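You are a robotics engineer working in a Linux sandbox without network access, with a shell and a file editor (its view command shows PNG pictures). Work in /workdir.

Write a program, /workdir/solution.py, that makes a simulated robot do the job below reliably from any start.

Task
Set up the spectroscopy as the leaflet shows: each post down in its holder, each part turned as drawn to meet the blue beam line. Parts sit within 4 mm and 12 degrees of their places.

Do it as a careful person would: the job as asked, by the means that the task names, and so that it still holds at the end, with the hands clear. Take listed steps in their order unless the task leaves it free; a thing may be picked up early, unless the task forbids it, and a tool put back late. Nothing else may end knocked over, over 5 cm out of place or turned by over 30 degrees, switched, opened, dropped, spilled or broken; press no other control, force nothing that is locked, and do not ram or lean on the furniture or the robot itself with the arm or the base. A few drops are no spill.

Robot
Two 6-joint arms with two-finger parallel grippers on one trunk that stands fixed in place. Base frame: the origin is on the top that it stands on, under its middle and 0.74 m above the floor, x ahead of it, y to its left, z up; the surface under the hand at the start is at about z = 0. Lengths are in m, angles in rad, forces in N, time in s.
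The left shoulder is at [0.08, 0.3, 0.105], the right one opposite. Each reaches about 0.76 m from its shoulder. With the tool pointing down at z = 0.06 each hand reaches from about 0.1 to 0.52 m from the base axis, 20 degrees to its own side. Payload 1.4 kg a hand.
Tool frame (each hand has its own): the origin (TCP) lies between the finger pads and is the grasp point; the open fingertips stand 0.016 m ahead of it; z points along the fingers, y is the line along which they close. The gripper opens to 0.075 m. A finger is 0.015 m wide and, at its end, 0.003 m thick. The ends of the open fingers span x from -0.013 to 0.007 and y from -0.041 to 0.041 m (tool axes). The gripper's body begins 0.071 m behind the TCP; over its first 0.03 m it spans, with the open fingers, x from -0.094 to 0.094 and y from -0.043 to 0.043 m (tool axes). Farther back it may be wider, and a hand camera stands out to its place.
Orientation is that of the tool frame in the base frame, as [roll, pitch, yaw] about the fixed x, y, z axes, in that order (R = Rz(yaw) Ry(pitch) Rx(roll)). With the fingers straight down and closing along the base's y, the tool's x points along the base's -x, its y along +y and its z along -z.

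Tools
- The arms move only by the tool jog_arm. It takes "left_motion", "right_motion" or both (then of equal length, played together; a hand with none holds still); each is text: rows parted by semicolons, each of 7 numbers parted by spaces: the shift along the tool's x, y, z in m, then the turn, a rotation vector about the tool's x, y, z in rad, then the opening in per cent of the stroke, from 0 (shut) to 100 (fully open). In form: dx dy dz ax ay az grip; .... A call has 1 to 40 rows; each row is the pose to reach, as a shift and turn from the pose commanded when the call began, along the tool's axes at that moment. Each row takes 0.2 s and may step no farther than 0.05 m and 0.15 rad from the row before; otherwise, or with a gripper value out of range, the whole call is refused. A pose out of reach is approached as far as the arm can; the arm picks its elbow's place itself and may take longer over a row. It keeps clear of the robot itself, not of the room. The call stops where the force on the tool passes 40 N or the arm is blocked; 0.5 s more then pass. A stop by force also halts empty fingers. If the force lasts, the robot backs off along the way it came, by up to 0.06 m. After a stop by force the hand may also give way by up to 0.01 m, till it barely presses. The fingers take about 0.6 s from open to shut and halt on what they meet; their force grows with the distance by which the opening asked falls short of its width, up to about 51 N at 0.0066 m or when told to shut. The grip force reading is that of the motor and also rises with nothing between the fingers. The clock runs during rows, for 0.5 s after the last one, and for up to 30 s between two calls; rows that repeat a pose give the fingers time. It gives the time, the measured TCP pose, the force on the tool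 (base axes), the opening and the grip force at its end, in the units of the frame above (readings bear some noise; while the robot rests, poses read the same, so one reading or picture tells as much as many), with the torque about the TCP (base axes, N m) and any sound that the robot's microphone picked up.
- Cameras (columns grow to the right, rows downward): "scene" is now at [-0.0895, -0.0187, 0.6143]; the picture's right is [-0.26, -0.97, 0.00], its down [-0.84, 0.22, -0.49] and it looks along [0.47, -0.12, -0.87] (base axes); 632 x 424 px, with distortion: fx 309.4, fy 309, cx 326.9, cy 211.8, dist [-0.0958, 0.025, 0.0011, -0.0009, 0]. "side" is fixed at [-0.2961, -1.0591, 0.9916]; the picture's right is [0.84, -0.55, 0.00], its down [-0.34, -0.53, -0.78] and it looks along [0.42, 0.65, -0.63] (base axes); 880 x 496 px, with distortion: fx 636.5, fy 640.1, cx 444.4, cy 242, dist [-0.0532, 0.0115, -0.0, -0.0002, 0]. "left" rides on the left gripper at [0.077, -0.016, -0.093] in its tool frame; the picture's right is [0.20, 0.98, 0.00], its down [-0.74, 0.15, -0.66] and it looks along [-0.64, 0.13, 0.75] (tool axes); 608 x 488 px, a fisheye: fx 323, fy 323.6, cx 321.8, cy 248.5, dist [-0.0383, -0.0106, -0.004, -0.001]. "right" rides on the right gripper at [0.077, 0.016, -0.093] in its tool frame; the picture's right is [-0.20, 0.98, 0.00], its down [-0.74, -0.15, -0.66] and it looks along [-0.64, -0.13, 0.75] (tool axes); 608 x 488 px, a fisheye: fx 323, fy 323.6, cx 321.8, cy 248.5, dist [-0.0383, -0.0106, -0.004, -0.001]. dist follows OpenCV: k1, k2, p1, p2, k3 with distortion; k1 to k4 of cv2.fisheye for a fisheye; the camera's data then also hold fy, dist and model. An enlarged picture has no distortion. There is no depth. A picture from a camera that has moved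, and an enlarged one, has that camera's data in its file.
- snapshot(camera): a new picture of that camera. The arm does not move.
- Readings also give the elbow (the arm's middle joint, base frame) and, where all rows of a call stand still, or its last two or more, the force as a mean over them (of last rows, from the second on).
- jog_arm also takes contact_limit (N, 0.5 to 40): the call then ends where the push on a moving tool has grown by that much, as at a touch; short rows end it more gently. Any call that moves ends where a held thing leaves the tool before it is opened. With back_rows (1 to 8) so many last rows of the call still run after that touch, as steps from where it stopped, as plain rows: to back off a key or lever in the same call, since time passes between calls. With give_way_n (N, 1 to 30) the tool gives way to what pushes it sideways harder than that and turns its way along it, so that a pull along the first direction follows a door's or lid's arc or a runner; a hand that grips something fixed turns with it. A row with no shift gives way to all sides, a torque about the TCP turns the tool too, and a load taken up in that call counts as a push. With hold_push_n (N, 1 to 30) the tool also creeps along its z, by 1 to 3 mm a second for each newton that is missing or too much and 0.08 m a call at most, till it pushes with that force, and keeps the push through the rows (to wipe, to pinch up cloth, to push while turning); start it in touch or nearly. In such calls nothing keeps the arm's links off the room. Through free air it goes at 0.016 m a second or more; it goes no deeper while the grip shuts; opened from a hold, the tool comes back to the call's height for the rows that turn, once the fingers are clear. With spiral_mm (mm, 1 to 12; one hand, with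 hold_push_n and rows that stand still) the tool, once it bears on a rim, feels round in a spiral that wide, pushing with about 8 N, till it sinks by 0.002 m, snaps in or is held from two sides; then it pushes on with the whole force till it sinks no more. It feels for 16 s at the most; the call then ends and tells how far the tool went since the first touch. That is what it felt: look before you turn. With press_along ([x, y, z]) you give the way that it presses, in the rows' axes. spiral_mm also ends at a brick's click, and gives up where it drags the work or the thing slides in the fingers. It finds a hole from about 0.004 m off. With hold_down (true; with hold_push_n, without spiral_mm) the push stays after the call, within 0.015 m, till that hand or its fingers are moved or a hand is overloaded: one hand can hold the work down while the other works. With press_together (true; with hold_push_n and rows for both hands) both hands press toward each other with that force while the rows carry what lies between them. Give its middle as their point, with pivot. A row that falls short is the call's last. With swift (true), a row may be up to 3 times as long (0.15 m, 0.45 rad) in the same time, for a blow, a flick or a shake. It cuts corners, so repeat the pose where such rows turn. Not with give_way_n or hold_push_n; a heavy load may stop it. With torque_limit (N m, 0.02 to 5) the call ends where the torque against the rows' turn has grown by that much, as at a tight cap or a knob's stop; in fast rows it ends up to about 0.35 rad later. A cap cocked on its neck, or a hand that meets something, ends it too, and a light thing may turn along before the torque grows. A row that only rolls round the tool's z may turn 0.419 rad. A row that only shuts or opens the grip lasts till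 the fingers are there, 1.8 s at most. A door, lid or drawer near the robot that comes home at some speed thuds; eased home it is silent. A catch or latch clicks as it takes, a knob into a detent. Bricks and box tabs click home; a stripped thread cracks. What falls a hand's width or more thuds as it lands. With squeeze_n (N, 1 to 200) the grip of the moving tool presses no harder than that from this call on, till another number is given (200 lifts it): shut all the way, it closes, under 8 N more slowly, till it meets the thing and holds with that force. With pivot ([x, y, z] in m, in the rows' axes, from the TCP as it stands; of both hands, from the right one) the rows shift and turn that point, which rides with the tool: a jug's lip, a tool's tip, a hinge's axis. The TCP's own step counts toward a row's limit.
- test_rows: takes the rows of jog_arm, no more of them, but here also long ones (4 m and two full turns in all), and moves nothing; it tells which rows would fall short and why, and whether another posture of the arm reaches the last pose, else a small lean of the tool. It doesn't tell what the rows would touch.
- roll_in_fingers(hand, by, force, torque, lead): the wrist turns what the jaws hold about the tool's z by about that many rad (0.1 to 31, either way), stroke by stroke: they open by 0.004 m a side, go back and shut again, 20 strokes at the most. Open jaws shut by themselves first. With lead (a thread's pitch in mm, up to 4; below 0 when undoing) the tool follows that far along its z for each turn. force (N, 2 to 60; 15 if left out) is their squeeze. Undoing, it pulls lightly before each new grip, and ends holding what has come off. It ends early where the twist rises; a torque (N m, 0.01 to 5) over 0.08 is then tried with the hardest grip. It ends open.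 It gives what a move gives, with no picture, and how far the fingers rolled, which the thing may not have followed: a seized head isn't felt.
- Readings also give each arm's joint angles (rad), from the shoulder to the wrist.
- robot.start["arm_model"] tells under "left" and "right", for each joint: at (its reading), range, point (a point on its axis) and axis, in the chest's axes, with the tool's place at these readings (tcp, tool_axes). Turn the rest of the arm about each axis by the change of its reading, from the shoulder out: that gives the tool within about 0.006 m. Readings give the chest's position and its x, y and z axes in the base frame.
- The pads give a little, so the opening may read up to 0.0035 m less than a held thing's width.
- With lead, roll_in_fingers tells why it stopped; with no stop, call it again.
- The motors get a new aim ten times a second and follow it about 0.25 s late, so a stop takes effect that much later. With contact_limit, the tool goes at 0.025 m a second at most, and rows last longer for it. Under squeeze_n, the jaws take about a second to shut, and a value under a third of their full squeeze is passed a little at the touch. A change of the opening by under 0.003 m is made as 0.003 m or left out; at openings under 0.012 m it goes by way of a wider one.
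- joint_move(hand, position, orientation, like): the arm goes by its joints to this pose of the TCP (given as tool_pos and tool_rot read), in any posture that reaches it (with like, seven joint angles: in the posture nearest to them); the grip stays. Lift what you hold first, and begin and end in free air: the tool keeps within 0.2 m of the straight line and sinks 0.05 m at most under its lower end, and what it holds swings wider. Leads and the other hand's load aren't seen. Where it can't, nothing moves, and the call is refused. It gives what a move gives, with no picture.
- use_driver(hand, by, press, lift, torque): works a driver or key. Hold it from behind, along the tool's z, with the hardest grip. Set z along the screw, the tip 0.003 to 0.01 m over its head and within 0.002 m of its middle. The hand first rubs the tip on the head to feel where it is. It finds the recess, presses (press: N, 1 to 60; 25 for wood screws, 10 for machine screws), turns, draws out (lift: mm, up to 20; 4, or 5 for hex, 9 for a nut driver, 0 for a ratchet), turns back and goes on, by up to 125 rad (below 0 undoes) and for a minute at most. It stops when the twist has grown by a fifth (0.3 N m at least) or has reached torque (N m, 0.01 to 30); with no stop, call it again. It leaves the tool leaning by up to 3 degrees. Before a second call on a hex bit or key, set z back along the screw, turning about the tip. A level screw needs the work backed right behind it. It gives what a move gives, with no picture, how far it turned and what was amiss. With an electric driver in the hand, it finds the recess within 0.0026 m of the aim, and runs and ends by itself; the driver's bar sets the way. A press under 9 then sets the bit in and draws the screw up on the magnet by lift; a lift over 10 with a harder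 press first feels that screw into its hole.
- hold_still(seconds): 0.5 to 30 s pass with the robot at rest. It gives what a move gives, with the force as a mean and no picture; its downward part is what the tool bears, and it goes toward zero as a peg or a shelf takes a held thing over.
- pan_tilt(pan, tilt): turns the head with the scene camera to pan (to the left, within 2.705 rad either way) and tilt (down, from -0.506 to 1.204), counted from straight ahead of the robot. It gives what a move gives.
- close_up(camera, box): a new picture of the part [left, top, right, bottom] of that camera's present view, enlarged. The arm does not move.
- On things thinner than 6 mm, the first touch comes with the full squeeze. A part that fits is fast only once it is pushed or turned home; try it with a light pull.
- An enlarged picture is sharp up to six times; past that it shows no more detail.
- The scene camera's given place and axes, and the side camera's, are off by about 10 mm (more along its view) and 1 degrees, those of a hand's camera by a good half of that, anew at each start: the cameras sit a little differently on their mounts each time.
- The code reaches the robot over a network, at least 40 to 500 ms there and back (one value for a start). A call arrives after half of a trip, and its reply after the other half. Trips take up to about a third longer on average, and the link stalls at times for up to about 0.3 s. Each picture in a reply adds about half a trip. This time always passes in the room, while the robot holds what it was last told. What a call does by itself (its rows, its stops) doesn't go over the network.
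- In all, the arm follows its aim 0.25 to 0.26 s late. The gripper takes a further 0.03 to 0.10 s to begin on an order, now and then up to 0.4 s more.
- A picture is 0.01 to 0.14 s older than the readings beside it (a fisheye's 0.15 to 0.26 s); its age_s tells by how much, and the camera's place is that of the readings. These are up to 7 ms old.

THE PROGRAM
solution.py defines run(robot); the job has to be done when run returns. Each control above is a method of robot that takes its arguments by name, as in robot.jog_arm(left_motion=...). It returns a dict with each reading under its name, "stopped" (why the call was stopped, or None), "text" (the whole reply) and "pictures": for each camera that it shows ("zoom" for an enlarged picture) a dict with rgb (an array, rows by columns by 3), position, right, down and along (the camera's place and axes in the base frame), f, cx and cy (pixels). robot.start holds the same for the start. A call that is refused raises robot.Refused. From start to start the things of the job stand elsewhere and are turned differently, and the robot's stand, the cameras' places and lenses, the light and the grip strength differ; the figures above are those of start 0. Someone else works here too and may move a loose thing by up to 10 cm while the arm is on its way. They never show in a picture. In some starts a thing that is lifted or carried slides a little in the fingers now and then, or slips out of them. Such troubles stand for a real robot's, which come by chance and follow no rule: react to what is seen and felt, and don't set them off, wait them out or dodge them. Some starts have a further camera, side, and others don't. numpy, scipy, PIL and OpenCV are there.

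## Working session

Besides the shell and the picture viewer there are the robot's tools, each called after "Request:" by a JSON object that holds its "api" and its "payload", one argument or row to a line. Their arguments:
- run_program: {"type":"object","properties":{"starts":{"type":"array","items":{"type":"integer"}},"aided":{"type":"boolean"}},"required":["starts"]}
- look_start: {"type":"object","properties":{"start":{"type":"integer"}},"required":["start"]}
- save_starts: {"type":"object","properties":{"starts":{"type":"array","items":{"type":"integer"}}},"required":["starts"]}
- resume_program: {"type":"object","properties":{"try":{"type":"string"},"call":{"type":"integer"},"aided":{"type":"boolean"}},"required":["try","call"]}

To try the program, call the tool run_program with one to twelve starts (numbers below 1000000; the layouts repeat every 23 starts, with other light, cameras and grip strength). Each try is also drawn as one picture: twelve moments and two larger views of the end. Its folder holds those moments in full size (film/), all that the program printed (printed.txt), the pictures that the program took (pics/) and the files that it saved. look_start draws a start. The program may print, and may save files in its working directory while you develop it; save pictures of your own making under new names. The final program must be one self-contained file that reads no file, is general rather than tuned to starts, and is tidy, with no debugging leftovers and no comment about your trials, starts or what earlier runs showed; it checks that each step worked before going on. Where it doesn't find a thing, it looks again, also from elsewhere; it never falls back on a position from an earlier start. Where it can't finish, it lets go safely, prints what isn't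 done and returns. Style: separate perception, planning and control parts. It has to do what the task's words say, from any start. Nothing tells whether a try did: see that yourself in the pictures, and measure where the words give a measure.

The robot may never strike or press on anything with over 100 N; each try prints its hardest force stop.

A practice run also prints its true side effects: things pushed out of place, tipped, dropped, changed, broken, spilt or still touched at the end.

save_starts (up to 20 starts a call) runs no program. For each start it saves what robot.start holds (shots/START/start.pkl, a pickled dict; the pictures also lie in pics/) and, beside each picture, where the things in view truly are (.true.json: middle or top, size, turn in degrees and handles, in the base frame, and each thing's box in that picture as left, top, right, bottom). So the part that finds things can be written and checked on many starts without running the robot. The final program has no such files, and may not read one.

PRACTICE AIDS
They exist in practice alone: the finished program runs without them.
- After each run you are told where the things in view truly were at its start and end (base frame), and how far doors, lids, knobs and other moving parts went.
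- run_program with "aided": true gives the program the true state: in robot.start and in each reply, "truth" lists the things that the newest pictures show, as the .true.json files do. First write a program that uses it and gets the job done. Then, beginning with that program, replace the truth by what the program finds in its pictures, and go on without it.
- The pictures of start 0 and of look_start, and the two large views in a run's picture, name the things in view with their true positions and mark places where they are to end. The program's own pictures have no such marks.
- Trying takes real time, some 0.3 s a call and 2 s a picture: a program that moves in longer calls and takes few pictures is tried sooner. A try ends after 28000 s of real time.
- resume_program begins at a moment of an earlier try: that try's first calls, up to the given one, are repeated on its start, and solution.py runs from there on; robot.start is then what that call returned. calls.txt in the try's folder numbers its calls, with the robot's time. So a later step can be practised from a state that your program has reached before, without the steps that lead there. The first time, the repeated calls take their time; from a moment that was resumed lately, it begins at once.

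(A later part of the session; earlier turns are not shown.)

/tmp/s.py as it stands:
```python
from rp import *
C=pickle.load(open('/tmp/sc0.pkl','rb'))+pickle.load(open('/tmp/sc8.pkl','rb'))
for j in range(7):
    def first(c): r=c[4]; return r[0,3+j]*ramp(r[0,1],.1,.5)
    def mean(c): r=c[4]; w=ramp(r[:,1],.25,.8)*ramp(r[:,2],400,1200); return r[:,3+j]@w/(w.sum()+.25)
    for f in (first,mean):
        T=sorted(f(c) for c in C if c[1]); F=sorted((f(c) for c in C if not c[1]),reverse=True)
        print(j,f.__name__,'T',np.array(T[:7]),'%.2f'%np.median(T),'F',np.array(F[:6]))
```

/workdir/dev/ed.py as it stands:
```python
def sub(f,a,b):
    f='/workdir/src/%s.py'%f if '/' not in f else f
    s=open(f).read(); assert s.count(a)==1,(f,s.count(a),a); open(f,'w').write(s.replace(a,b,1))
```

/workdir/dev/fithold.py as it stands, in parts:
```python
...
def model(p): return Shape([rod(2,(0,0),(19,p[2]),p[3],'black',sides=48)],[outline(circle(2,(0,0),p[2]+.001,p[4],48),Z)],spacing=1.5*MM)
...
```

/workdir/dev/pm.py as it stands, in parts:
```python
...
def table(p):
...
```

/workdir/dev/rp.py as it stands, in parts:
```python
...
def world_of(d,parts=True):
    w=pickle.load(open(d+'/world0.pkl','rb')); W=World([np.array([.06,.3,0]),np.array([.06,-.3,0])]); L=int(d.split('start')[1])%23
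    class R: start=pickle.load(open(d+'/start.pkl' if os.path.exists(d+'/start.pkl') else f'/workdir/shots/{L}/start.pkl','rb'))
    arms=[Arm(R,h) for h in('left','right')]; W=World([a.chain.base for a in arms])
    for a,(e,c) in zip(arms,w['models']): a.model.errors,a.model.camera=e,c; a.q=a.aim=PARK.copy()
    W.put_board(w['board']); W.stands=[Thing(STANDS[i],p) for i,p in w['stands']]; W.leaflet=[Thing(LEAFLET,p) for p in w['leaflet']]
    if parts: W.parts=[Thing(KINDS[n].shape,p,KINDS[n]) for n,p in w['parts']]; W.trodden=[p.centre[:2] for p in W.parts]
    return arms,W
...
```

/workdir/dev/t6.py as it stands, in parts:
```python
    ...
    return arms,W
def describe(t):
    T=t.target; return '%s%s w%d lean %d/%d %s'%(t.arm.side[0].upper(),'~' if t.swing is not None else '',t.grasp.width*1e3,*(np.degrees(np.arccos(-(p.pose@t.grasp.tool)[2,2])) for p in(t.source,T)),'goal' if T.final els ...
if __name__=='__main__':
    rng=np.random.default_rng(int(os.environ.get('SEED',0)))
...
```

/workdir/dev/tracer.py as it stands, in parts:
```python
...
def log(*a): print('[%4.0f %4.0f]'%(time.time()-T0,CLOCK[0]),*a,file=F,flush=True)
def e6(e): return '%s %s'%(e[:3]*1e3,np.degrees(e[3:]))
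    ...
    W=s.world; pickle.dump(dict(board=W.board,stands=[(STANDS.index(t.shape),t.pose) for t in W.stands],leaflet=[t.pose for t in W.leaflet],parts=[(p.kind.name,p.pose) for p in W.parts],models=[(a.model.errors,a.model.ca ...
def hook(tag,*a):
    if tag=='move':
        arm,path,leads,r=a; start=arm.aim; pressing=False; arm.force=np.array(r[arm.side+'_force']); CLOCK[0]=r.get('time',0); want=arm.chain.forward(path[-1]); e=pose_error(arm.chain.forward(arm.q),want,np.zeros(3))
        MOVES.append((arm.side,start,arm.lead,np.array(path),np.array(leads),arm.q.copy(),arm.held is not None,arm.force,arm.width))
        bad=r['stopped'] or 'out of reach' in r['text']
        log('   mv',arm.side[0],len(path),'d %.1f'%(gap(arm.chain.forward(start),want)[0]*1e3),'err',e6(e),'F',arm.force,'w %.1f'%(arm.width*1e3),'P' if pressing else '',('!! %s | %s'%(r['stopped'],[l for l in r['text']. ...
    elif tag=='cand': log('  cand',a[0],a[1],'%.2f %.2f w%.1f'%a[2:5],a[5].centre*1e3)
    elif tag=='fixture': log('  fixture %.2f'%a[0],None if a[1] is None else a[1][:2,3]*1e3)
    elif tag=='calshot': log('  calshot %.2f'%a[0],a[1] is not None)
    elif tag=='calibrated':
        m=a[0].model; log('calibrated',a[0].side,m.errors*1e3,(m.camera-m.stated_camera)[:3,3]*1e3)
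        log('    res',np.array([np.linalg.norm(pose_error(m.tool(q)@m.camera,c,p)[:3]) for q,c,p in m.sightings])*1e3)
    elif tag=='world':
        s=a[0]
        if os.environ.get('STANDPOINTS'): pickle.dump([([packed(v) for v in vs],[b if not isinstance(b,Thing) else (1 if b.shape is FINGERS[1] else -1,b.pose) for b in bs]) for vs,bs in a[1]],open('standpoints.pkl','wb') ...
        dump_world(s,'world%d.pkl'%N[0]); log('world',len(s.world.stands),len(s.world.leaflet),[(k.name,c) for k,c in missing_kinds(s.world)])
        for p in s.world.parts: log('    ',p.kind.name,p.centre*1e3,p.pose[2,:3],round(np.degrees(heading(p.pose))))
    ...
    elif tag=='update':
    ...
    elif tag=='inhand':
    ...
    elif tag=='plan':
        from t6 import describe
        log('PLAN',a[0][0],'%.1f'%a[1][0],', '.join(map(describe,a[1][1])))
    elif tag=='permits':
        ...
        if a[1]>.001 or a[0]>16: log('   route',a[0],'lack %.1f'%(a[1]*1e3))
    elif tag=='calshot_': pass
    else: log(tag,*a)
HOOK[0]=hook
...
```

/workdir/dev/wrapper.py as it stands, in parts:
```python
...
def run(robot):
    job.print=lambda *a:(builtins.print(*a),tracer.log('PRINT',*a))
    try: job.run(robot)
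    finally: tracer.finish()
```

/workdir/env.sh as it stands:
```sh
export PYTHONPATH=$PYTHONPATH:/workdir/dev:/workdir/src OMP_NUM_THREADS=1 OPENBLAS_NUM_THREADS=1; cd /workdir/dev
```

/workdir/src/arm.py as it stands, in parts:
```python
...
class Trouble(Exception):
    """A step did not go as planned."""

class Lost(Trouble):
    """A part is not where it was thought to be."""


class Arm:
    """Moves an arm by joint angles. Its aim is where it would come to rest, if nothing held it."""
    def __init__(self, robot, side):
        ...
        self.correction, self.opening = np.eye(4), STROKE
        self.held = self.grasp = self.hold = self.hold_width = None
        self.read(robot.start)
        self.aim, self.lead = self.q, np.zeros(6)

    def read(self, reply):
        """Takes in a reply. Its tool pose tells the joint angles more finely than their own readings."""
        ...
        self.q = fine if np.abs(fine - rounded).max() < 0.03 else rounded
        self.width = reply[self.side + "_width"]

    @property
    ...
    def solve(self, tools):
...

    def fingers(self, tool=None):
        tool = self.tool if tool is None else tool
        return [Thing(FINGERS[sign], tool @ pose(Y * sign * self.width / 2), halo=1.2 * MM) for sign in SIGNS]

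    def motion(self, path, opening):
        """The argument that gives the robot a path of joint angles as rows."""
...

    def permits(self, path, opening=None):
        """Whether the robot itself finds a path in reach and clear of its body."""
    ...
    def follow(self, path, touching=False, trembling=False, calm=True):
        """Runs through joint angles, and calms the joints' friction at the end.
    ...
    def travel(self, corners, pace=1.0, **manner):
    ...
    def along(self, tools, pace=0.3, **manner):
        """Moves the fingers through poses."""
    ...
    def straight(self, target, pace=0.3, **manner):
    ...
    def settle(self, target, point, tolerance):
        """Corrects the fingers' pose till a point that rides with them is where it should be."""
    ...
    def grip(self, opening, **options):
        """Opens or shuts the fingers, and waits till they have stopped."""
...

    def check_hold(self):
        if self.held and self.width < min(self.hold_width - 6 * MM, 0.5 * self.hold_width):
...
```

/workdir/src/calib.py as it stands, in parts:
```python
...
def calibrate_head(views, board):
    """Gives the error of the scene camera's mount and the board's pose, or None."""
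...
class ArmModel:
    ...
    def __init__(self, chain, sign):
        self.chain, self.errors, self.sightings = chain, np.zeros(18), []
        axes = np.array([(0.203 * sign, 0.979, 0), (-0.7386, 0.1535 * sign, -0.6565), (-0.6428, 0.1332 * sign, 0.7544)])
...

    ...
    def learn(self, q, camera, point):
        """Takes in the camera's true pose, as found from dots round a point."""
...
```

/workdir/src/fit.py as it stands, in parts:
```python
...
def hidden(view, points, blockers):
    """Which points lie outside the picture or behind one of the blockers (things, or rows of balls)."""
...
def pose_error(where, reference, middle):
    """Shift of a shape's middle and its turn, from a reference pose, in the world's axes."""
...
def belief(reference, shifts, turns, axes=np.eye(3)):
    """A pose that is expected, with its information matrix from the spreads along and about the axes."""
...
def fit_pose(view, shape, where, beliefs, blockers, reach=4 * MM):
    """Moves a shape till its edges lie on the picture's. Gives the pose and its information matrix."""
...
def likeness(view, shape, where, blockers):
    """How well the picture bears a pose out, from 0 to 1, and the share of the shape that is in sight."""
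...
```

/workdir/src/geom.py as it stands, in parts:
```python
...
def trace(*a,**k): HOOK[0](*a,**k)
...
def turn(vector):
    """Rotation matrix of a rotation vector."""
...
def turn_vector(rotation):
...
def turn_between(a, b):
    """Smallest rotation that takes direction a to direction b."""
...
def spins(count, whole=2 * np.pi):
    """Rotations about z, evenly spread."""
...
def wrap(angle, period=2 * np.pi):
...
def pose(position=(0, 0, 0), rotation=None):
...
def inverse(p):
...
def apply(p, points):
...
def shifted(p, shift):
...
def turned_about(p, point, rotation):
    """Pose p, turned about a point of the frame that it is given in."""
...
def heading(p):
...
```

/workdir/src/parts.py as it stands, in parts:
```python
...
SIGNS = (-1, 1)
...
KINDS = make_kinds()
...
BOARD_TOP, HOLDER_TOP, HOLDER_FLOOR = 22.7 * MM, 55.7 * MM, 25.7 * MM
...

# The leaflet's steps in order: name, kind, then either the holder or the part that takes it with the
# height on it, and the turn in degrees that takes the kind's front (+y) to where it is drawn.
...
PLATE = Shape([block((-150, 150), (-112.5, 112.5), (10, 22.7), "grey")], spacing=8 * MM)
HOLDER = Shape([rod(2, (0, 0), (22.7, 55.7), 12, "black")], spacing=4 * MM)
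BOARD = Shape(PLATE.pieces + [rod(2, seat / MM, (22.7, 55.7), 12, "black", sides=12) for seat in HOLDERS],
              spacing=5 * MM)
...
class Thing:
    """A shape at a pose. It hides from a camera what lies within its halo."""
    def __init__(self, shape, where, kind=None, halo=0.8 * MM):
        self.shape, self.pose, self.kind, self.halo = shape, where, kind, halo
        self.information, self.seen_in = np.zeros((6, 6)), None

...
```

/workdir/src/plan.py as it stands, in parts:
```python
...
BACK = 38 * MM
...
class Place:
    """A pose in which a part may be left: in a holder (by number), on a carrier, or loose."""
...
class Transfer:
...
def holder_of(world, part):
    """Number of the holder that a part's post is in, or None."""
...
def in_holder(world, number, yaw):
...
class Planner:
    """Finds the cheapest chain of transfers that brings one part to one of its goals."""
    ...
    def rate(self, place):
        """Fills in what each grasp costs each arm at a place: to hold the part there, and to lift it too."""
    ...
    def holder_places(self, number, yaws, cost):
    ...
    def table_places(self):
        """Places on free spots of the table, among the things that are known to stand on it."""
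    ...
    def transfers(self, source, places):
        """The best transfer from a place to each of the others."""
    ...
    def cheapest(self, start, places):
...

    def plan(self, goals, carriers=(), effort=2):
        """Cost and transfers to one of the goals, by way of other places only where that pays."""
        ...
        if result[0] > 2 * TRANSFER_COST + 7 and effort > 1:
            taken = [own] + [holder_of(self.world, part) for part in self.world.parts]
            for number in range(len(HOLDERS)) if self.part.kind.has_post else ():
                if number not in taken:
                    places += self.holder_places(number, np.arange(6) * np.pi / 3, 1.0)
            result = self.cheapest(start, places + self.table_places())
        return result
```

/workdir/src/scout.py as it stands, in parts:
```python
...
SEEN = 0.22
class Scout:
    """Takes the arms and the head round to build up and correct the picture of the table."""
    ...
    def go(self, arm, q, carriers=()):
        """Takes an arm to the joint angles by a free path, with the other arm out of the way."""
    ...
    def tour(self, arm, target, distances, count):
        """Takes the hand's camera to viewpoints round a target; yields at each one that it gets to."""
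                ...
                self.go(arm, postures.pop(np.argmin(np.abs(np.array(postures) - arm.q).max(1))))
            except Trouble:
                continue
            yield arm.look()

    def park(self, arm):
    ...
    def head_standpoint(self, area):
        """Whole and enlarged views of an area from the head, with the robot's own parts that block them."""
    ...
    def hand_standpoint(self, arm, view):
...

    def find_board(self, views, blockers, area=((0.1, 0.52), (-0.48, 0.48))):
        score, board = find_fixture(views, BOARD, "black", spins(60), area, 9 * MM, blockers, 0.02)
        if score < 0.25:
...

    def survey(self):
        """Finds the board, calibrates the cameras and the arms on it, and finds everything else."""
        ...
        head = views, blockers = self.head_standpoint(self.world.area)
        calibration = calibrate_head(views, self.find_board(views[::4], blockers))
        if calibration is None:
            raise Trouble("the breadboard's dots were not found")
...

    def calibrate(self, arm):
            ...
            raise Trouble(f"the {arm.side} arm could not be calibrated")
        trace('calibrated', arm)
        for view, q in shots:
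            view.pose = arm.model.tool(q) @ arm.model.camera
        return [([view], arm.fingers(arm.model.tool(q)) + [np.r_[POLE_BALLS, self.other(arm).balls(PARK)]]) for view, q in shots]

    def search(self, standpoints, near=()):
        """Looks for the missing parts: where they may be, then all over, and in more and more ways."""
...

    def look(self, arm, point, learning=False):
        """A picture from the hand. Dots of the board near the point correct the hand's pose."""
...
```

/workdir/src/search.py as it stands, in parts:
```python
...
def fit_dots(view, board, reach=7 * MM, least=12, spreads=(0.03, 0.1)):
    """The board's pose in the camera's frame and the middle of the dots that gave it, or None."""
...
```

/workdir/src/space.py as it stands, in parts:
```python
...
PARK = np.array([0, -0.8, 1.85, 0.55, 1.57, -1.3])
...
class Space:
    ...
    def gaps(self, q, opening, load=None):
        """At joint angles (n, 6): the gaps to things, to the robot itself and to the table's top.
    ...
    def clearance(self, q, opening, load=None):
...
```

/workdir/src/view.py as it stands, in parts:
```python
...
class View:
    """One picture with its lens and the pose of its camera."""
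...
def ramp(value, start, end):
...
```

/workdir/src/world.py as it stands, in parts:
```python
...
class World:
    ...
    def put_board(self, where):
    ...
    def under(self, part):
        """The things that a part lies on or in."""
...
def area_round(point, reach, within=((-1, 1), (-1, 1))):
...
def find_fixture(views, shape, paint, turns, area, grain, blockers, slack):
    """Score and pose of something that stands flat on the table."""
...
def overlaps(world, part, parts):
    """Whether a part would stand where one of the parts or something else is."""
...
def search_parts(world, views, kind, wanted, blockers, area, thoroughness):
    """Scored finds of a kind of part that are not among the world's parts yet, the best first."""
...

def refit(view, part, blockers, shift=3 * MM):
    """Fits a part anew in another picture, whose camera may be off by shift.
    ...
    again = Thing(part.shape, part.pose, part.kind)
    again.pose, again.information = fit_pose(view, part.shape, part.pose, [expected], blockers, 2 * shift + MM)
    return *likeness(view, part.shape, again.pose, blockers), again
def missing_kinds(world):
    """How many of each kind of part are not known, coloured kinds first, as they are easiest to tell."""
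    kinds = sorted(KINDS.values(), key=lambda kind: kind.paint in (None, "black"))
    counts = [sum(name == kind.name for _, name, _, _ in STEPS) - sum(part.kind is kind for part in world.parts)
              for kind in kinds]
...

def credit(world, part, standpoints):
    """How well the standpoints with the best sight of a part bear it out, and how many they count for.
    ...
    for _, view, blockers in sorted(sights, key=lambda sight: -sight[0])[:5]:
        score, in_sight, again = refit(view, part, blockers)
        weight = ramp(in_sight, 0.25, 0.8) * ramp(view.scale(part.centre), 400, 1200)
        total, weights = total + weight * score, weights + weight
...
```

```bash
. /workdir/env.sh; cat > ../src/goals.py <<'EOF'
from plan import *
#--
# ======================================================================
# Planning, part 3: what the leaflet asks for
# ======================================================================

def nearest_twin(part, wanted):
    """Among the poses that look the same as a part's, the one nearest to a wanted pose."""
    where = min((part.pose @ twin for twin in part.kind.symmetries), key=lambda p: gap(p, wanted)[1])
    if part.kind.name == "cell":
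        roll = turn_vector(inverse(where) @ wanted)[0]
        where = where @ turned_about(np.eye(4), part.shape.middle, turn(X * roll))
    return where


def misfit(part, goal):
    """How far a part is from a goal, as a share of what is aimed at, which is well inside the task's limits."""
    error = pose_error(nearest_twin(part, goal), goal, part.shape.middle)
    return max(np.linalg.norm(error[:2]) / (3 * MM), abs(error[2]) / (2.6 * MM), np.linalg.norm(error[3:]) / 0.1)


def goals_of(world, name):
    """The places that meet a step of the leaflet; none, while the part that bears them is not set up."""
    kind, seat, degrees = STEPS[name]
    if kind.has_post:
        number = int(np.argmin(np.linalg.norm(HOLDERS - np.array(seat) * MM, axis=1)))
        return [Place(in_holder(world, number, np.radians(degrees)) @ twin, holder=number, final=True)
                for twin in kind.symmetries]
    carriers = [part_of(world, other, 2.0) for other in seat[1:]]
    if not all(carriers):
        return []
    period = 2 * np.pi / carriers[0].kind.fold
    drawn = heading(world.board) + np.radians(degrees) - heading(carriers[0].pose)
    where = carriers[0].pose @ pose(Z * seat[0] * MM, turn(Z * period * round(drawn / period)))
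    return [Place(where @ twin, carriers=carriers, final=True) for twin in kind.symmetries]


def part_of(world, name, tolerance):
    """The part that meets a step of the leaflet, or None."""
    return next((part for goal in goals_of(world, name)[:1] for part in world.parts
                 if part.kind is STEPS[name][0] and not part.held and misfit(part, goal.pose) < tolerance), None)
EOF
cat > ../src/hands.py <<'EOF'
from scout import *
#--
# ======================================================================
# Control: picking up and putting down
# ======================================================================

def rings(radius, count):
    """Shifts to try: none, then rings of them, those along x first."""
    angles = [(ring, k * np.pi / (3 * ring) + back) for ring in range(1, count + 1) for k in range(3 * ring)
              for back in (0, np.pi)]
    return np.array([(0, 0, 0)] + [ring * radius * np.array([np.cos(a), np.sin(a), 0]) for ring, a in angles])


# How deep each thing goes into its seat, and the shifts to try where it stands on the seat's rim.
POST_SEAT = HOLDER_TOP - HOLDER_FLOOR, rings(2.6 * MM, 2)
SEATS = {"cube": (5 * MM, rings(1.5 * MM, 1)), "cell": (10 * MM, np.outer([0, 3, -3], X) * MM),
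         "jacket": (11 * MM, np.outer([0, 1, -1, 0, 2, -2, 3, -3], X) * MM)}


class Hands:
    def __init__(self, scout):
        self.scout, self.world = scout, scout.world

    def lookout(self, arm, part, grasp):
        """Joint angles near a grasp, with room to spare, from which the hand sees the part."""
        space, tool = self.scout.space(arm), part.pose @ grasp.tool
        backed, margins = arm.model.solve(np.array([tool @ pose(-Z * back) for back in (BACK, 0.06, 0.08)]))
        usable = (margins >= min(margins[0], 0.05)) & (np.abs(backed - backed[0]).max(1) < 0.6)
        options = np.array([lift(q, height) for q in backed[usable] for height in (0, 0.02, 0.04)
                            for lift in (space.hoisted, space.raised)])
        points = apply(part.pose, part.shape.hull_points)
        merits = [arm.share_in_sight(q, points) - 0.2 * np.abs(q - backed[0]).max() for q in options]
        return options[np.argmax(ramp(space.clearance(options, grasp.opening), -0.02, 0.025) * 3 + merits)]

    def pick(self, arm, part, grasp, place):
        """Closes the fingers on a part, steering by the hand's camera."""
        scout, planned, name = self.scout, part.pose, part.kind.name
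        arm.opening = grasp.opening
        scout.go(arm, self.lookout(arm, part, grasp))
        for shift, back in ((5 * MM, BACK), (1.5 * MM, 0.0)):
            scout.inspect(arm, part, shift)
            part.pose = nearest_twin(part, planned)
            target = part.pose @ grasp.tool
            distance, angle = gap(target, planned @ grasp.tool)
            if distance > 15 * MM or angle > 0.2:
                raise Changed(f"the {name} lies differently than planned for")
            q, margins = arm.solve(np.array([target @ pose(-Z * way) for way in np.linspace(0, BACK, 4)]))
            if margins.min() < 0 or scout.space(arm, [part], place.carriers).gaps(q, grasp.opening)[0].min() < 0.5 * MM:
                raise Trouble(f"there is no room for the fingers at the {name}")
            if not arm.permits(q[::-1]):
                raise Trouble(f"the arm would come too near the robot at the {name}")
            if not arm.straight(target @ pose(-Z * back), 0.4 if back else 0.25):
                raise Trouble(f"the hand was stopped on its way to the {name}")
            arm.settle(target @ pose(-Z * back), PAD, 3 * MM if back else 1.2 * MM)
        hold = inverse(arm.tool) @ part.pose
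        arm.grip(0.0, squeeze_n=part.kind.squeeze)
        trace('closed', arm, part, grasp, target)
        if abs(arm.width - grasp.width) > 5.5 * MM:
            self.let_go(arm, grasp)
            part.information = belief(part.pose, 4 * MM, 0.1)[1]
            raise Trouble(f"the fingers did not close on the {name} as they should")
        arm.take(part, grasp, squared(hold, grasp))
        self.source = place

    def lift(self, arm, place):
        """Draws the held part straight up out of its place, and checks that it came along."""
        in_bore = arm.held.kind.has_post and arm.held.pose[2, 2] > 0.95
        arm.straight(shifted(arm.tool, Z * place.lift), 0.2 if in_bore else 0.3, trembling=in_bore)
        self.check_in_hand(arm, self.scout.look(arm, place.pose[:3, 3]))

    def check_in_hand(self, arm, view):
        """Measures how the part sits in the fingers, in which it may have slid."""
        arm.check_hold()
        part, tool = arm.held, arm.tool
        blockers, expected = self.world.things(but=[part]) + arm.fingers(), tool @ arm.first_hold
        steady = belief(expected, np.array([1.2, 0.5, 1.2]) * MM, (0.012, 0.015, 0.012), tool[:3, :3])
        where = fit_pose(view, part.shape, tool @ arm.hold, [steady], blockers, 3 * MM)[0]
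        score = first = likeness(view, part.shape, where, blockers)[0]
        sliding = belief(expected, np.array([8, 1, 8]) * MM, (0.03, 0.3, 0.03), tool[:3, :3])
        starts = [expected]
        if score < 0.45:
            starts += [shifted(turned_about(expected, apply(tool, PAD), turn(tool[:3, 1] * angle)), -Z * drop)
                       for angle in (-0.4, -0.2, 0, 0.2, 0.4) for drop in (0, 8 * MM)]
        for start in starts:
            slid = fit_pose(view, part.shape, start, [sliding], blockers, 6 * MM)[0]
            slid_score = 0.9 * likeness(view, part.shape, slid, blockers)[0]
            if slid_score > max(score, 0.15):
                score, where, arm.first_hold = slid_score, slid, inverse(tool) @ slid
        trace('inhand', arm, view, where, first, score)
        if score > 0.15:
            arm.hold = inverse(tool) @ where
        part.pose = tool @ arm.hold

    def watch(self, arm, place, learning=False):
        """Looks at the held part and at where it goes."""
        view = self.scout.look(arm, place.pose[:3, 3], learning)
        self.check_in_hand(arm, view)
        if place.final or place.holder is not None:
            self.scout.check_board(arm, view)
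        if place.carriers and place.final:
            carrier = place.carriers[0]
            on_carrier = inverse(carrier.pose) @ place.pose
            carrier.information = seated_information(carrier)
            score, in_sight, again = refit(view, carrier, self.world.things(but=[carrier]) + arm.fingers(), 0.5 * MM)
            trace('update', view, carrier, again, score, in_sight)
            if score > SEEN:
                carrier.pose = again.pose
                place.pose = carrier.pose @ on_carrier

    def put(self, arm, place):
        """Takes the held part to a place and lowers it into it, feeling for the way in where it stands on a rim."""
        part, in_seat = arm.held, place.holder is not None or place.final
        depth, shifts = SEATS.get(part.kind.name, POST_SEAT) if in_seat else (0.0, np.zeros((1, 3)))

        def tool_at(height, shift=0.0):
            return shifted(place.pose, Z * height + shift) @ inverse(arm.hold)

        q, margins = arm.model.solve(np.array([tool_at(place.lift), tool_at(0)]))
        if margins.min() < 0:
            raise Changed(f"the place is out of reach with the {part.kind.name} as it is held")
        self.scout.go(arm, q[0], place.carriers)
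        self.watch(arm, place, learning=True)
        axes = turn(Z * heading(arm.tool if part.kind.has_post else place.pose))
        for number, shift in enumerate(shifts @ axes.T):
            above = depth + (3.5 * MM if in_seat else 7 * MM)
            far = gap(arm.tool, tool_at(above, shift))
            arm.straight(tool_at(above, shift))
            if number or far[1] > 0.04 or in_seat:
                self.watch(arm, place)
            arm.settle(tool_at(above, shift), arm.hold[:3, 3], 0.6 * MM)
            if self.lower(arm, place, max(depth - 10 * MM, -2.5 * MM), shift) < depth - 2.3 * MM or not in_seat:
                break
        else:
            arm.straight(tool_at(place.lift))
            raise Trouble(f"the {part.kind.name} did not go in")
        self.press_home(arm, place, shift)

    def lower(self, arm, place, height, shift=0.0):
        """Aims the held part at a height over a place. Gives the height that it gets to."""
        arm.straight(shifted(place.pose, Z * height + shift) @ inverse(arm.hold), 0.15, touching=True, trembling=True)
        arm.check_hold()
        error = pose_error(arm.tool @ arm.hold, place.pose, np.zeros(3))
        trace('down', arm, height, error)
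        return error[2]

    def press_home(self, arm, place, shift=0.0):
        """Lowers the held part till it bears on its place, and lets go."""
        part = arm.held
        for height in np.array([-2.5, -5.5, -8.5]) * MM:
            reached = self.lower(arm, place, height, shift)
            if height + 1.5 * MM < reached < 3 * MM:
                break
        seated = place.holder is not None or place.final
        part.pose = place.pose
        part.information = seated_information(part) if seated else belief(part.pose, 3 * MM, 0.05)[1]
        arm.follow([arm.q], touching=True, calm=False)
        self.let_go(arm, arm.grasp)

    def swing(self, arm, place, angle):
        """Turns the held part where it stands in its holder."""
        axis = place.pose[:3, 3]
        angle += wrap(heading(place.pose) - heading(arm.tool @ arm.hold) - angle)
        turns = np.linspace(0, angle, int(abs(angle) / 0.15) + 2)[1:]
        if not arm.along([turned_about(arm.tool, axis, turn(Z * a)) for a in turns], 0.6, touching=True):
            arm.check_hold()
            place = Place(turned_about(place.pose, axis, turn(Z * (heading(arm.tool @ arm.hold) - heading(place.pose)))),
                          holder=place.holder)
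        self.press_home(arm, place)

    def let_go(self, arm, grasp):
        arm.release()
        arm.grip(grasp.opening - 4 * MM)
        arm.back_off(BACK)

    def carry_out(self, part, transfer):
        """Makes one transfer and looks at what came of it."""
        arm = transfer.arm
        if arm.held is None:
            self.pick(arm, part, transfer.grasp, transfer.source)
            if transfer.swing is None:
                self.lift(arm, transfer.source)
        if transfer.swing is None:
            self.put(arm, transfer.target)
        else:
            self.swing(arm, transfer.target, transfer.swing)
        self.scout.inspect(arm, part, 1.5 * MM)


def squared(hold, grasp):
    """A part's pose in the tool frame, once the closing fingers have centred and aligned it."""
    pad = apply(hold @ grasp.tool, PAD)
    hold = turned_about(hold, pad, turn_between((hold @ grasp.tool)[:3, 1], Y))
    return shifted(hold, -Y * pad[1])
EOF
cat > ../src/job.py <<'EOF'
from hands import *
#--
# ======================================================================
# The job
# ======================================================================

TRIES_PER_STEP = 12


class Job:
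    def __init__(self, robot):
        self.scout = Scout(robot)
        self.world, self.arms, self.hands = self.scout.world, self.scout.arms, Hands(self.scout)
        self.accepted, self.shunned, self.tries = set(), {}, dict.fromkeys(STEPS, 0)

    def is_done(self, name):
        """Whether a step is met. Once it was, or after many tries, the task's own limits are enough."""
        lenient = name in self.accepted or self.tries[name] > TRIES_PER_STEP // 2
        return part_of(self.world, name, 1.5 if lenient else 1.0) is not None

    def planner(self, part):
        return Planner(self.world, self.arms, self.scout.space, part, self.shunned)

    def plan(self, name):
        """The part to take for a step, and its transfers."""
        taken = [part_of(self.world, other, 1.5) for other in STEPS if other != name]
        parts = [part for part in self.world.parts if part.kind is STEPS[name][0] and part not in taken]
        best = (np.inf, [], None)
        for effort in (1, 2):
            for part in [part for part in parts if part.held] or parts:
                cost, chain = self.planner(part).plan(goals_of(self.world, name), self.world.under(part), effort)
                best = min(best, (cost, chain, part), key=lambda plan: plan[0])
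            if best[0] < 13:
                break
        trace('plan', name, best)
        return best[2], best[1]

    def attempt(self, part, transfer):
        """Makes a transfer, and puts right what is known of the table if it fails."""
        try:
            self.hands.carry_out(part, transfer)
        except Lost as lost:
            print(lost)
            self.scout.find_again(lost.part)
        except BoardMoved as moved:
            print(moved)
            self.scout.find_board_again()
        except Changed as change:
            print(change)
        except Trouble as trouble:
            print(trouble)
            for grasp in (transfer.grasp, transfer.arm.grasp):
                self.shunned[transfer.arm, grasp] = self.shunned.get((transfer.arm, grasp), 0) + 1.5

    def set_down(self):
        """Frees the hands: what they hold goes back to where it came from, or to any free place."""
        for arm in self.arms:
            for _ in range(3):
                if arm.held:
                    chain = self.planner(arm.held).refuge(self.hands.source)
                    self.attempt(arm.held, chain[0] if chain else Transfer(arm, arm.grasp, None, self.hands.source, 0))

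    def do_step(self, name):
        failures = 0
        while not self.is_done(name) and goals_of(self.world, name) and self.tries[name] < TRIES_PER_STEP:
            self.tries[name] += 1
            part, chain = self.plan(name)
            if not chain and not any(arm.held for arm in self.arms):
                break
            if chain:
                self.attempt(part, chain[0])
            failures = failures + 1 if any(arm.held for arm in self.arms) else 0
            if failures > 2 or not chain:
                self.set_down()
        self.set_down()
        if self.is_done(name):
            self.accepted.add(name)
        trace('step', name, self.is_done(name))

    def run(self):
        self.scout.survey()
        for _ in range(3):
            for name in STEPS:
                try:
                    self.do_step(name)
                except Trouble as trouble:
                    print(trouble)
            self.scout.review()
            if all(map(self.is_done, STEPS)):
                break


def run(robot):
    job = Job(robot)
    try:
        job.run()
        job.set_down()
        for arm in job.arms:
            job.scout.park(arm)
    except (Trouble, robot.Refused) as trouble:
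        print(trouble)
    undone = [name for name in STEPS if job.world.plate is None or not job.is_done(name)]
    print("Not done: " + ", ".join(undone) if undone else "All parts are set up.")
EOF
cat > /tmp/e1.py <<'EOF'
from ed import sub
s=open('/workdir/src/parts.py').read()
a=s.index("# The leaflet's steps in order"); b=s.index('PLATE =')
s=s[:a]+'''# The leaflet's steps in order. Each has a kind of part; either its holder, or its height on the parts that
# bear it; and the turn in degrees that takes the kind's front (+y) to where it is drawn.
STEPS = {name: (KINDS["mirror" if "mirror" in name else name], seat, degrees) for name, seat, degrees in (
    ("end mirror", (-128, 72), -90), ("cradle", (-42, 72), 0), ("cube table", (42, 72), 0),
    ("back mirror", (121, 88), 135), ("front mirror", (121, -88), 45), ("detector", (42, 0), 0),
    ("cube", (65, "cube table"), 0), ("cell", (61.2, "cradle"), 0),
    ("iris", (38, -72), 90), ("waveplate", (-38, -72), 90), ("collimator", (-115, -72), -90),
    ("jacket", (60.5, "cradle", "cell"), 0))}
HOLDERS = np.array([seat for kind, seat, _ in STEPS.values() if kind.has_post]) * MM

'''+s[b:]
open('/workdir/src/parts.py','w').write(s)
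sub('parts','self.information, self.seen_in = np.zeros((6, 6)), None','self.information, self.seen_in, self.held = np.diag([1e6] * 3 + [1e5] * 3), None, False')
sub('world','sum(name == kind.name for _, name, _, _ in STEPS)','sum(step[0] is kind for step in STEPS.values())')
sub('world','''def refit(view''','''def seated_information(part):
    """What is known of a part's pose from its being in its seat: little of its height and its turn."""
    play = (0.5 * MM, 0.012) if part.kind.has_post else (2 * MM, 0.08)
    return belief(part.pose, (play[0], play[0], 4 * MM), (play[1], play[1], 0.15))[1]


def refit(view''')
sub('arm','''class Lost(Trouble):
    """A part is not where it was thought to be."""
''','''class Changed(Trouble):
    """Things are not as they were when the step was planned."""


class BoardMoved(Trouble):
    """The breadboard is not where it was."""


class Lost(Trouble):
    """A part is not where it was thought to be."""

    def __init__(self, part, how):
        super().__init__(f"the {part.kind.name} {how}")
        self.part = part
''')
sub('arm','''        self.held = self.grasp = self.hold = self.hold_width = None
''','''        self.held = self.grasp = self.hold = self.first_hold = self.hold_width = None
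        self.lens = View(robot.start["pictures"][side])
''')
sub('arm','''        self.width = reply[self.side + "_width"]
''','''        self.width, self.stopped = reply[self.side + "_width"], reply.get("stopped")
''')
sub('arm','''    def motion(self''','''    def share_in_sight(self, q, points):
        """The share of the points that the hand's camera would see from other joint angles."""
        tool = self.model.tool(q)
        self.lens.pose = tool @ self.model.camera
        return 1 - hidden(self.lens, points, self.fingers(tool, self.opening)).mean()

    def motion(self''')
sub('arm','''    def fingers(self, tool=None):
        tool = self.tool if tool is None else tool
        return [Thing(FINGERS[sign], tool @ pose(Y * sign * self.width / 2), halo=1.2 * MM) for sign in SIGNS]
''','''    def fingers(self, tool=None, width=None):
        tool, width = self.tool if tool is None else tool, width or self.width
        return [Thing(FINGERS[sign], tool @ pose(Y * sign * width / 2), halo=1.2 * MM) for sign in SIGNS]
''')
s=open('/workdir/src/arm.py').read()
s=s[:s.index('    def check_hold')]+'''    def back_off(self, distance):
        """Draws the fingers back along their length, as far as the arm can."""
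        tools = np.array([self.tool @ pose(-Z * distance * share) for share in np.linspace(0.2, 1, 5)])
        limits = self.chain.limits
        self.travel(np.clip(self.solve(tools)[0], limits[:, 0] + 0.02, limits[:, 1] - 0.02), 0.3)

    def take(self, part, grasp, hold):
        """Notes that the fingers hold a part, whose pose in the tool frame is given."""
        self.held, self.grasp, self.hold_width, part.held = part, grasp, self.width, True
        self.hold = self.first_hold = hold

    def release(self):
        if self.held:
            self.held.held, self.held = False, None

    def check_hold(self):
        """Raises Lost if the fingers have closed on nothing."""
        part = self.held
        if part and self.stopped:
            self.grip(0.0)
        if part and self.width < min(self.hold_width - 6 * MM, 0.5 * self.hold_width):
            part.pose = self.tool @ self.hold
            self.release()
            raise Lost(part, "slipped out of the fingers")
'''
open('/workdir/src/arm.py','w').write(s)
sub('plan','''    def plan(self, goals''','''    def refuge(self, source):
        """Transfers that put a held part back on a place that it came from, or else anywhere."""
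        places = [Place(source.pose, 0.0, source.holder, source.carriers)] + self.spare_places(None)
        start = self.start(())
        for place in places:
            self.rate(place)
        return sorted(self.transfers(start, places), key=lambda transfer: transfer.cost)[:1]

    def spare_places(self, own):
        """Places to leave the part in for a while: empty holders other than its own, and the table."""
        taken = [own] + [holder_of(self.world, part) for part in self.world.parts if not part.held]
        numbers = [number for number in range(len(HOLDERS)) if number not in taken and self.part.kind.has_post]
        return [place for number in numbers
                for place in self.holder_places(number, np.arange(6) * np.pi / 3, 1.0)] + self.table_places()

    def plan(self, goals''')
sub('plan','''            taken = [own] + [holder_of(self.world, part) for part in self.world.parts]
            for number in range(len(HOLDERS)) if self.part.kind.has_post else ():
                if number not in taken:
                    places += self.holder_places(number, np.arange(6) * np.pi / 3, 1.0)
            result = self.cheapest(start, places + self.table_places())
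''','''            result = self.cheapest(start, places + self.spare_places(own))
''')
s=open('/workdir/src/scout.py').read()
s=s[:s.index('    def look(self')]+'''    def find_again(self, gone):
        """Looks for a part that is not where it was, and for any other that has left its place with it."""
        world = self.world
        world.parts.remove(gone)
        head, doubted = self.head_standpoint(world.area), [gone]
        for part in [part for part in world.parts if not part.held]:
            share, weight, _ = credit(world, part, [head])
            if weight > 0.5 and share < 0.12:
                world.parts.remove(part)
                doubted.append(part)
        self.search([head], [part.centre * (1, 1, 0) + 0.03 * Z for part in doubted])
        for part in doubted[1:]:
            if part.kind in dict(missing_kinds(world)) and not overlaps(world, part, world.parts):
                world.parts.append(part)

    def find_board_again(self):
        """Finds the board anew from the head; the parts on it have gone along."""
        world, before = self.world, self.world.board
        views, blockers = self.head_standpoint(area_round(before[:3, 3], 0.15))
        turns = [before[:3, :3] @ turn(Z * angle) for angle in np.arange(-0.8, 0.81, 0.1)]
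        calibration = calibrate_head(views, self.find_board(views, blockers, turns, area_round(before[:3, 3], 0.13)))
        if calibration is None:
            raise Trouble("the breadboard's dots were not found")
        for part in self.on_board():
            part.pose = calibration[1] @ inverse(before) @ part.pose
        world.put_board(calibration[1])

    def on_board(self):
        back = inverse(self.world.board)
        return [part for part in self.world.parts
                if not part.held and np.all(np.abs(apply(back, part.centre)[:2]) < PLATE.high[:2])]

    def look(self, arm, point, learning=False):
        """A picture from the hand. Dots of the board near the point correct the hand's pose."""
        view, board = arm.look(), self.world.board
        near = np.linalg.norm((point - board[:3, 3])[:2]) < 0.2
        fit = fit_dots(view, board, 6 * MM, 5, (3 * MM, 0.004)) if near else None
        if fit:
            camera = board @ inverse(fit[0])
            if learning:
                arm.model.learn(arm.q, camera, apply(board, fit[1]))
            trace('dots', arm, camera, point)
            arm.correction = camera @ inverse(arm.model.tool(arm.q) @ arm.model.camera)
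            view.pose = camera
        view.on_dots = bool(fit)
        return view

    def check_board(self, arm, view):
        """Raises BoardMoved unless the holders are where they are expected in a picture from the hand."""
        things = self.world.things() + arm.fingers()
        sights = np.array([likeness(view, HOLDER, holder.pose, [thing for thing in things if thing is not holder])
                           for holder in self.world.holders])
        scores = sights[sights[:, 1] > 0.4, 0]
        trace('holders', view.on_dots, scores)
        if len(scores) > 1 and scores.max() < (0.15 if view.on_dots else 0.25):
            raise BoardMoved("the breadboard is not where it was")

    def inspect(self, arm, part, shift):
        """Fits a part and its neighbours anew from the hand. Where no dots tell the hand's pose, they do."""
        world, view = self.world, self.look(arm, part.centre)
        blockers, settled = self.hand_standpoint(arm, view)[1], self.on_board()
        if part in settled:
            self.check_board(arm, view)
        near = [thing for thing in world.parts + world.stands if thing is part or thing not in settled
                and np.linalg.norm(thing.centre - part.centre) < 0.07 + thing.shape.radius + part.shape.radius]
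        fits = {thing: refit(view, thing, world.things(but=[thing]) + blockers,
                             0.7 * MM if view.on_dots and thing in settled else shift) for thing in near}
        moves = [again.centre - thing.centre for thing, (score, in_sight, again) in fits.items()
                 if score > 0.3 and in_sight > 0.4]
        back = pose(-np.median(moves, axis=0) if moves and not view.on_dots else 0)
        trace('registered', back, len(moves))
        arm.correction, view.pose = back @ arm.correction, back @ view.pose
        for thing in sorted(set(near) - set(world.stands), key=lambda thing: thing is not part):
            score, in_sight, again = fits[thing]
            again.pose = back @ again.pose
            if score < 0.35 if thing is part else score < 0.1 and in_sight > 0.7:
                score, again = max((score, again), self.seek_nearby(view, thing, blockers), key=lambda find: find[0])
            if thing is part or gap(again.pose, thing.pose)[0] > 0.01:
                trace('update', view, thing, again, score, in_sight)
            if score > (SEEN if thing is part else 0.3) and (thing is part or in_sight > 0.4):
                thing.pose, thing.information = again.pose, again.information
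            elif thing is part or (score < 0.1 and in_sight > 0.7 and self.random.random() < 0.5):
                raise Lost(thing, "is not where it was")

    def seek_nearby(self, view, part, blockers):
        """The best score of a part round where it was, lessened for being only one view's, and the part there."""
        world, finds = self.world, [(0.0, part)]
        world.parts.remove(part)
        for thoroughness in (0, 1):
            found = search_parts(world, [view], part.kind, 1, blockers, area_round(part.centre, 0.12), thoroughness)
            finds += [(0.85 * score, again) for score, again in found[:1] if score > 0.33 + 0.07 * thoroughness]
            if len(finds) > 1:
                break
        world.parts.append(part)
        return max(finds, key=lambda find: find[0])

    def review(self):
        """Looks at the parts on the board from several sides, and notes how each one stands."""
        world = self.world
        arm = max(self.arms, key=lambda arm: min(np.abs(arm.q - PARK).max(), 0.2)
                  - np.linalg.norm(arm.chain.base - world.board[:3, 3]))
        standpoints = []
        for _ in self.tour(arm, world.board[:3, 3] + 0.07 * Z, (0.19, 0.26), 4):
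            view = self.look(arm, world.board[:3, 3])
            self.check_board(arm, view)
            standpoints.append(self.hand_standpoint(arm, view))
        for part in self.on_board():
            part.information, part.seen_in = seated_information(part), None
            share, weight, again = credit(world, part, standpoints, 0.7 * MM)
            trace('review', part, again, share, weight)
            if weight > 1.5 and share < 0.12:
                return self.find_again(part)
            part.pose = again.pose
'''
open('/workdir/src/scout.py','w').write(s)
sub('scout','''    def find_board(self, views, blockers, area=((0.1, 0.52), (-0.48, 0.48))):
        score, board = find_fixture(views, BOARD, "black", spins(60), area,''','''    def find_board(self, views, blockers, turns, area):
        score, board = find_fixture(views, BOARD, "black", turns, area,''')
sub('scout','''        calibration = calibrate_head(views, self.find_board(views[::4], blockers))
''','''        calibration = calibrate_head(views, self.find_board(views[::4], blockers, spins(60), ((0.1, 0.52), (-0.48, 0.48))))
''')
sub('scout','''                continue
            yield arm.look()
''','''                continue
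            yield self.look(arm, target) if arm.model.calibrated else arm.look()
''')
sub('scout','''        for _ in self.tour(arm, world.board[:3, 3] + 0.07 * Z, (0.19, 0.26), 4):
            view = self.look(arm, world.board[:3, 3])
''','''        for view in self.tour(arm, world.board[:3, 3] + 0.07 * Z, (0.19, 0.26), 4):
''')
sub('scout',"        trace('calibrated', arm)\n","        trace('calibrated', arm)\n        arm.model.calibrated = True\n")
sub('scout','''            except Trouble:
                continue''','''            except Trouble as trouble:
                if isinstance(trouble, Lost):
                    raise
                continue''')
sub('calib','self.chain, self.errors, self.sightings = chain, np.zeros(18), []','self.chain, self.errors, self.sightings, self.calibrated = chain, np.zeros(18), [], False')
sub('world','def credit(world, part, standpoints):','def credit(world, part, standpoints, shift=3 * MM):')
sub('world','score, in_sight, again = refit(view, part, blockers)\n','score, in_sight, again = refit(view, part, blockers, shift)\n')
sub('world','refit(view, part, blockers, shift=3 * MM)','refit(view, part, blockers, shift)')
sub('world','blockers, 2 * shift + MM)','blockers, max(2 * shift + MM, 4 * MM))')
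sub('hands','self.scout, self.world = scout, scout.world','self.scout, self.world, self.source = scout, scout.world, None')
T='/workdir/dev/tracer.py'
sub(T,"log('PLAN',a[0][0],","log('PLAN',a[0],")
sub(T,"    elif tag=='calshot_': pass\n","""    elif tag=='registered':
        if np.abs(a[0][:3,3]).max()>0: log('  registered',a[0][:3,3]*1e3,a[1])
    elif tag=='holders': log('  holders',a[0],np.round(a[1]*100).astype(int))
    elif tag=='review': log('  review',a[0].kind.name,'%.2f w%.1f'%a[2:4],e6(pose_error(a[1].pose,a[0].pose,a[0].shape.middle)))
""")
sub(T,"        from t6 import describe\n","")
sub(T,"def hook(","""def describe(t):
    T=t.target; return '%s%s w%d lean %d/%d %s'%(t.arm.side[0].upper(),'~' if t.swing is not None else '',t.grasp.width*1e3,*(np.degrees(np.arccos(-(p.pose@t.grasp.tool)[2,2])) for p in(t.source,T)),'goal' if T.final else 'H%d'%T.holder if T.holder is not None else 'table')
def hook(""")
sub(T,"if os.environ.get('STANDPOINTS'):","if not os.path.exists('standpoints.pkl'):")
sub('/workdir/dev/wrapper.py',"    try: job.run(robot)","    tracer.pickle.dump({k:v for k,v in robot.start.items() if k!='pictures'},open('start.pkl','wb'))\n    try: job.run(robot)")
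sub('/workdir/dev/rp.py',"    arms=[Arm(R,h)","    R.start['pictures']=pickle.load(open(f'/workdir/shots/{L}/start.pkl','rb'))['pictures']\n    arms=[Arm(R,h)")
EOF
python /tmp/e1.py; python -c "import job"; cp wrapper.py ../solution.py
```

```text
(no output)
```

```bash
. /workdir/env.sh; cat > /tmp/e1.py <<'EOF'
from ed import sub
sub('scout','''            elif thing is part or (score < 0.1 and in_sight > 0.7 and self.random.random() < 0.5):
                raise Lost(thing, "is not where it was")
''','''            elif thing is part or (score < 0.1 and in_sight > 0.7 and thing.kind not in self.missed):
                self.missed.add(thing.kind)
                raise Lost(thing, "is not where it was")
''')
sub('scout','self.random = np.random.default_rng(1)','self.random, self.missed = np.random.default_rng(1), set()')
sub('view','        self.pose = self.stated\n','        self.pose, self.on_dots = self.stated, False\n')
EOF
python /tmp/e1.py; python -c "import job"; python -m pyflakes --version 2>&1 | head -1
```

```text
python3.13: No module named pyflakes
```

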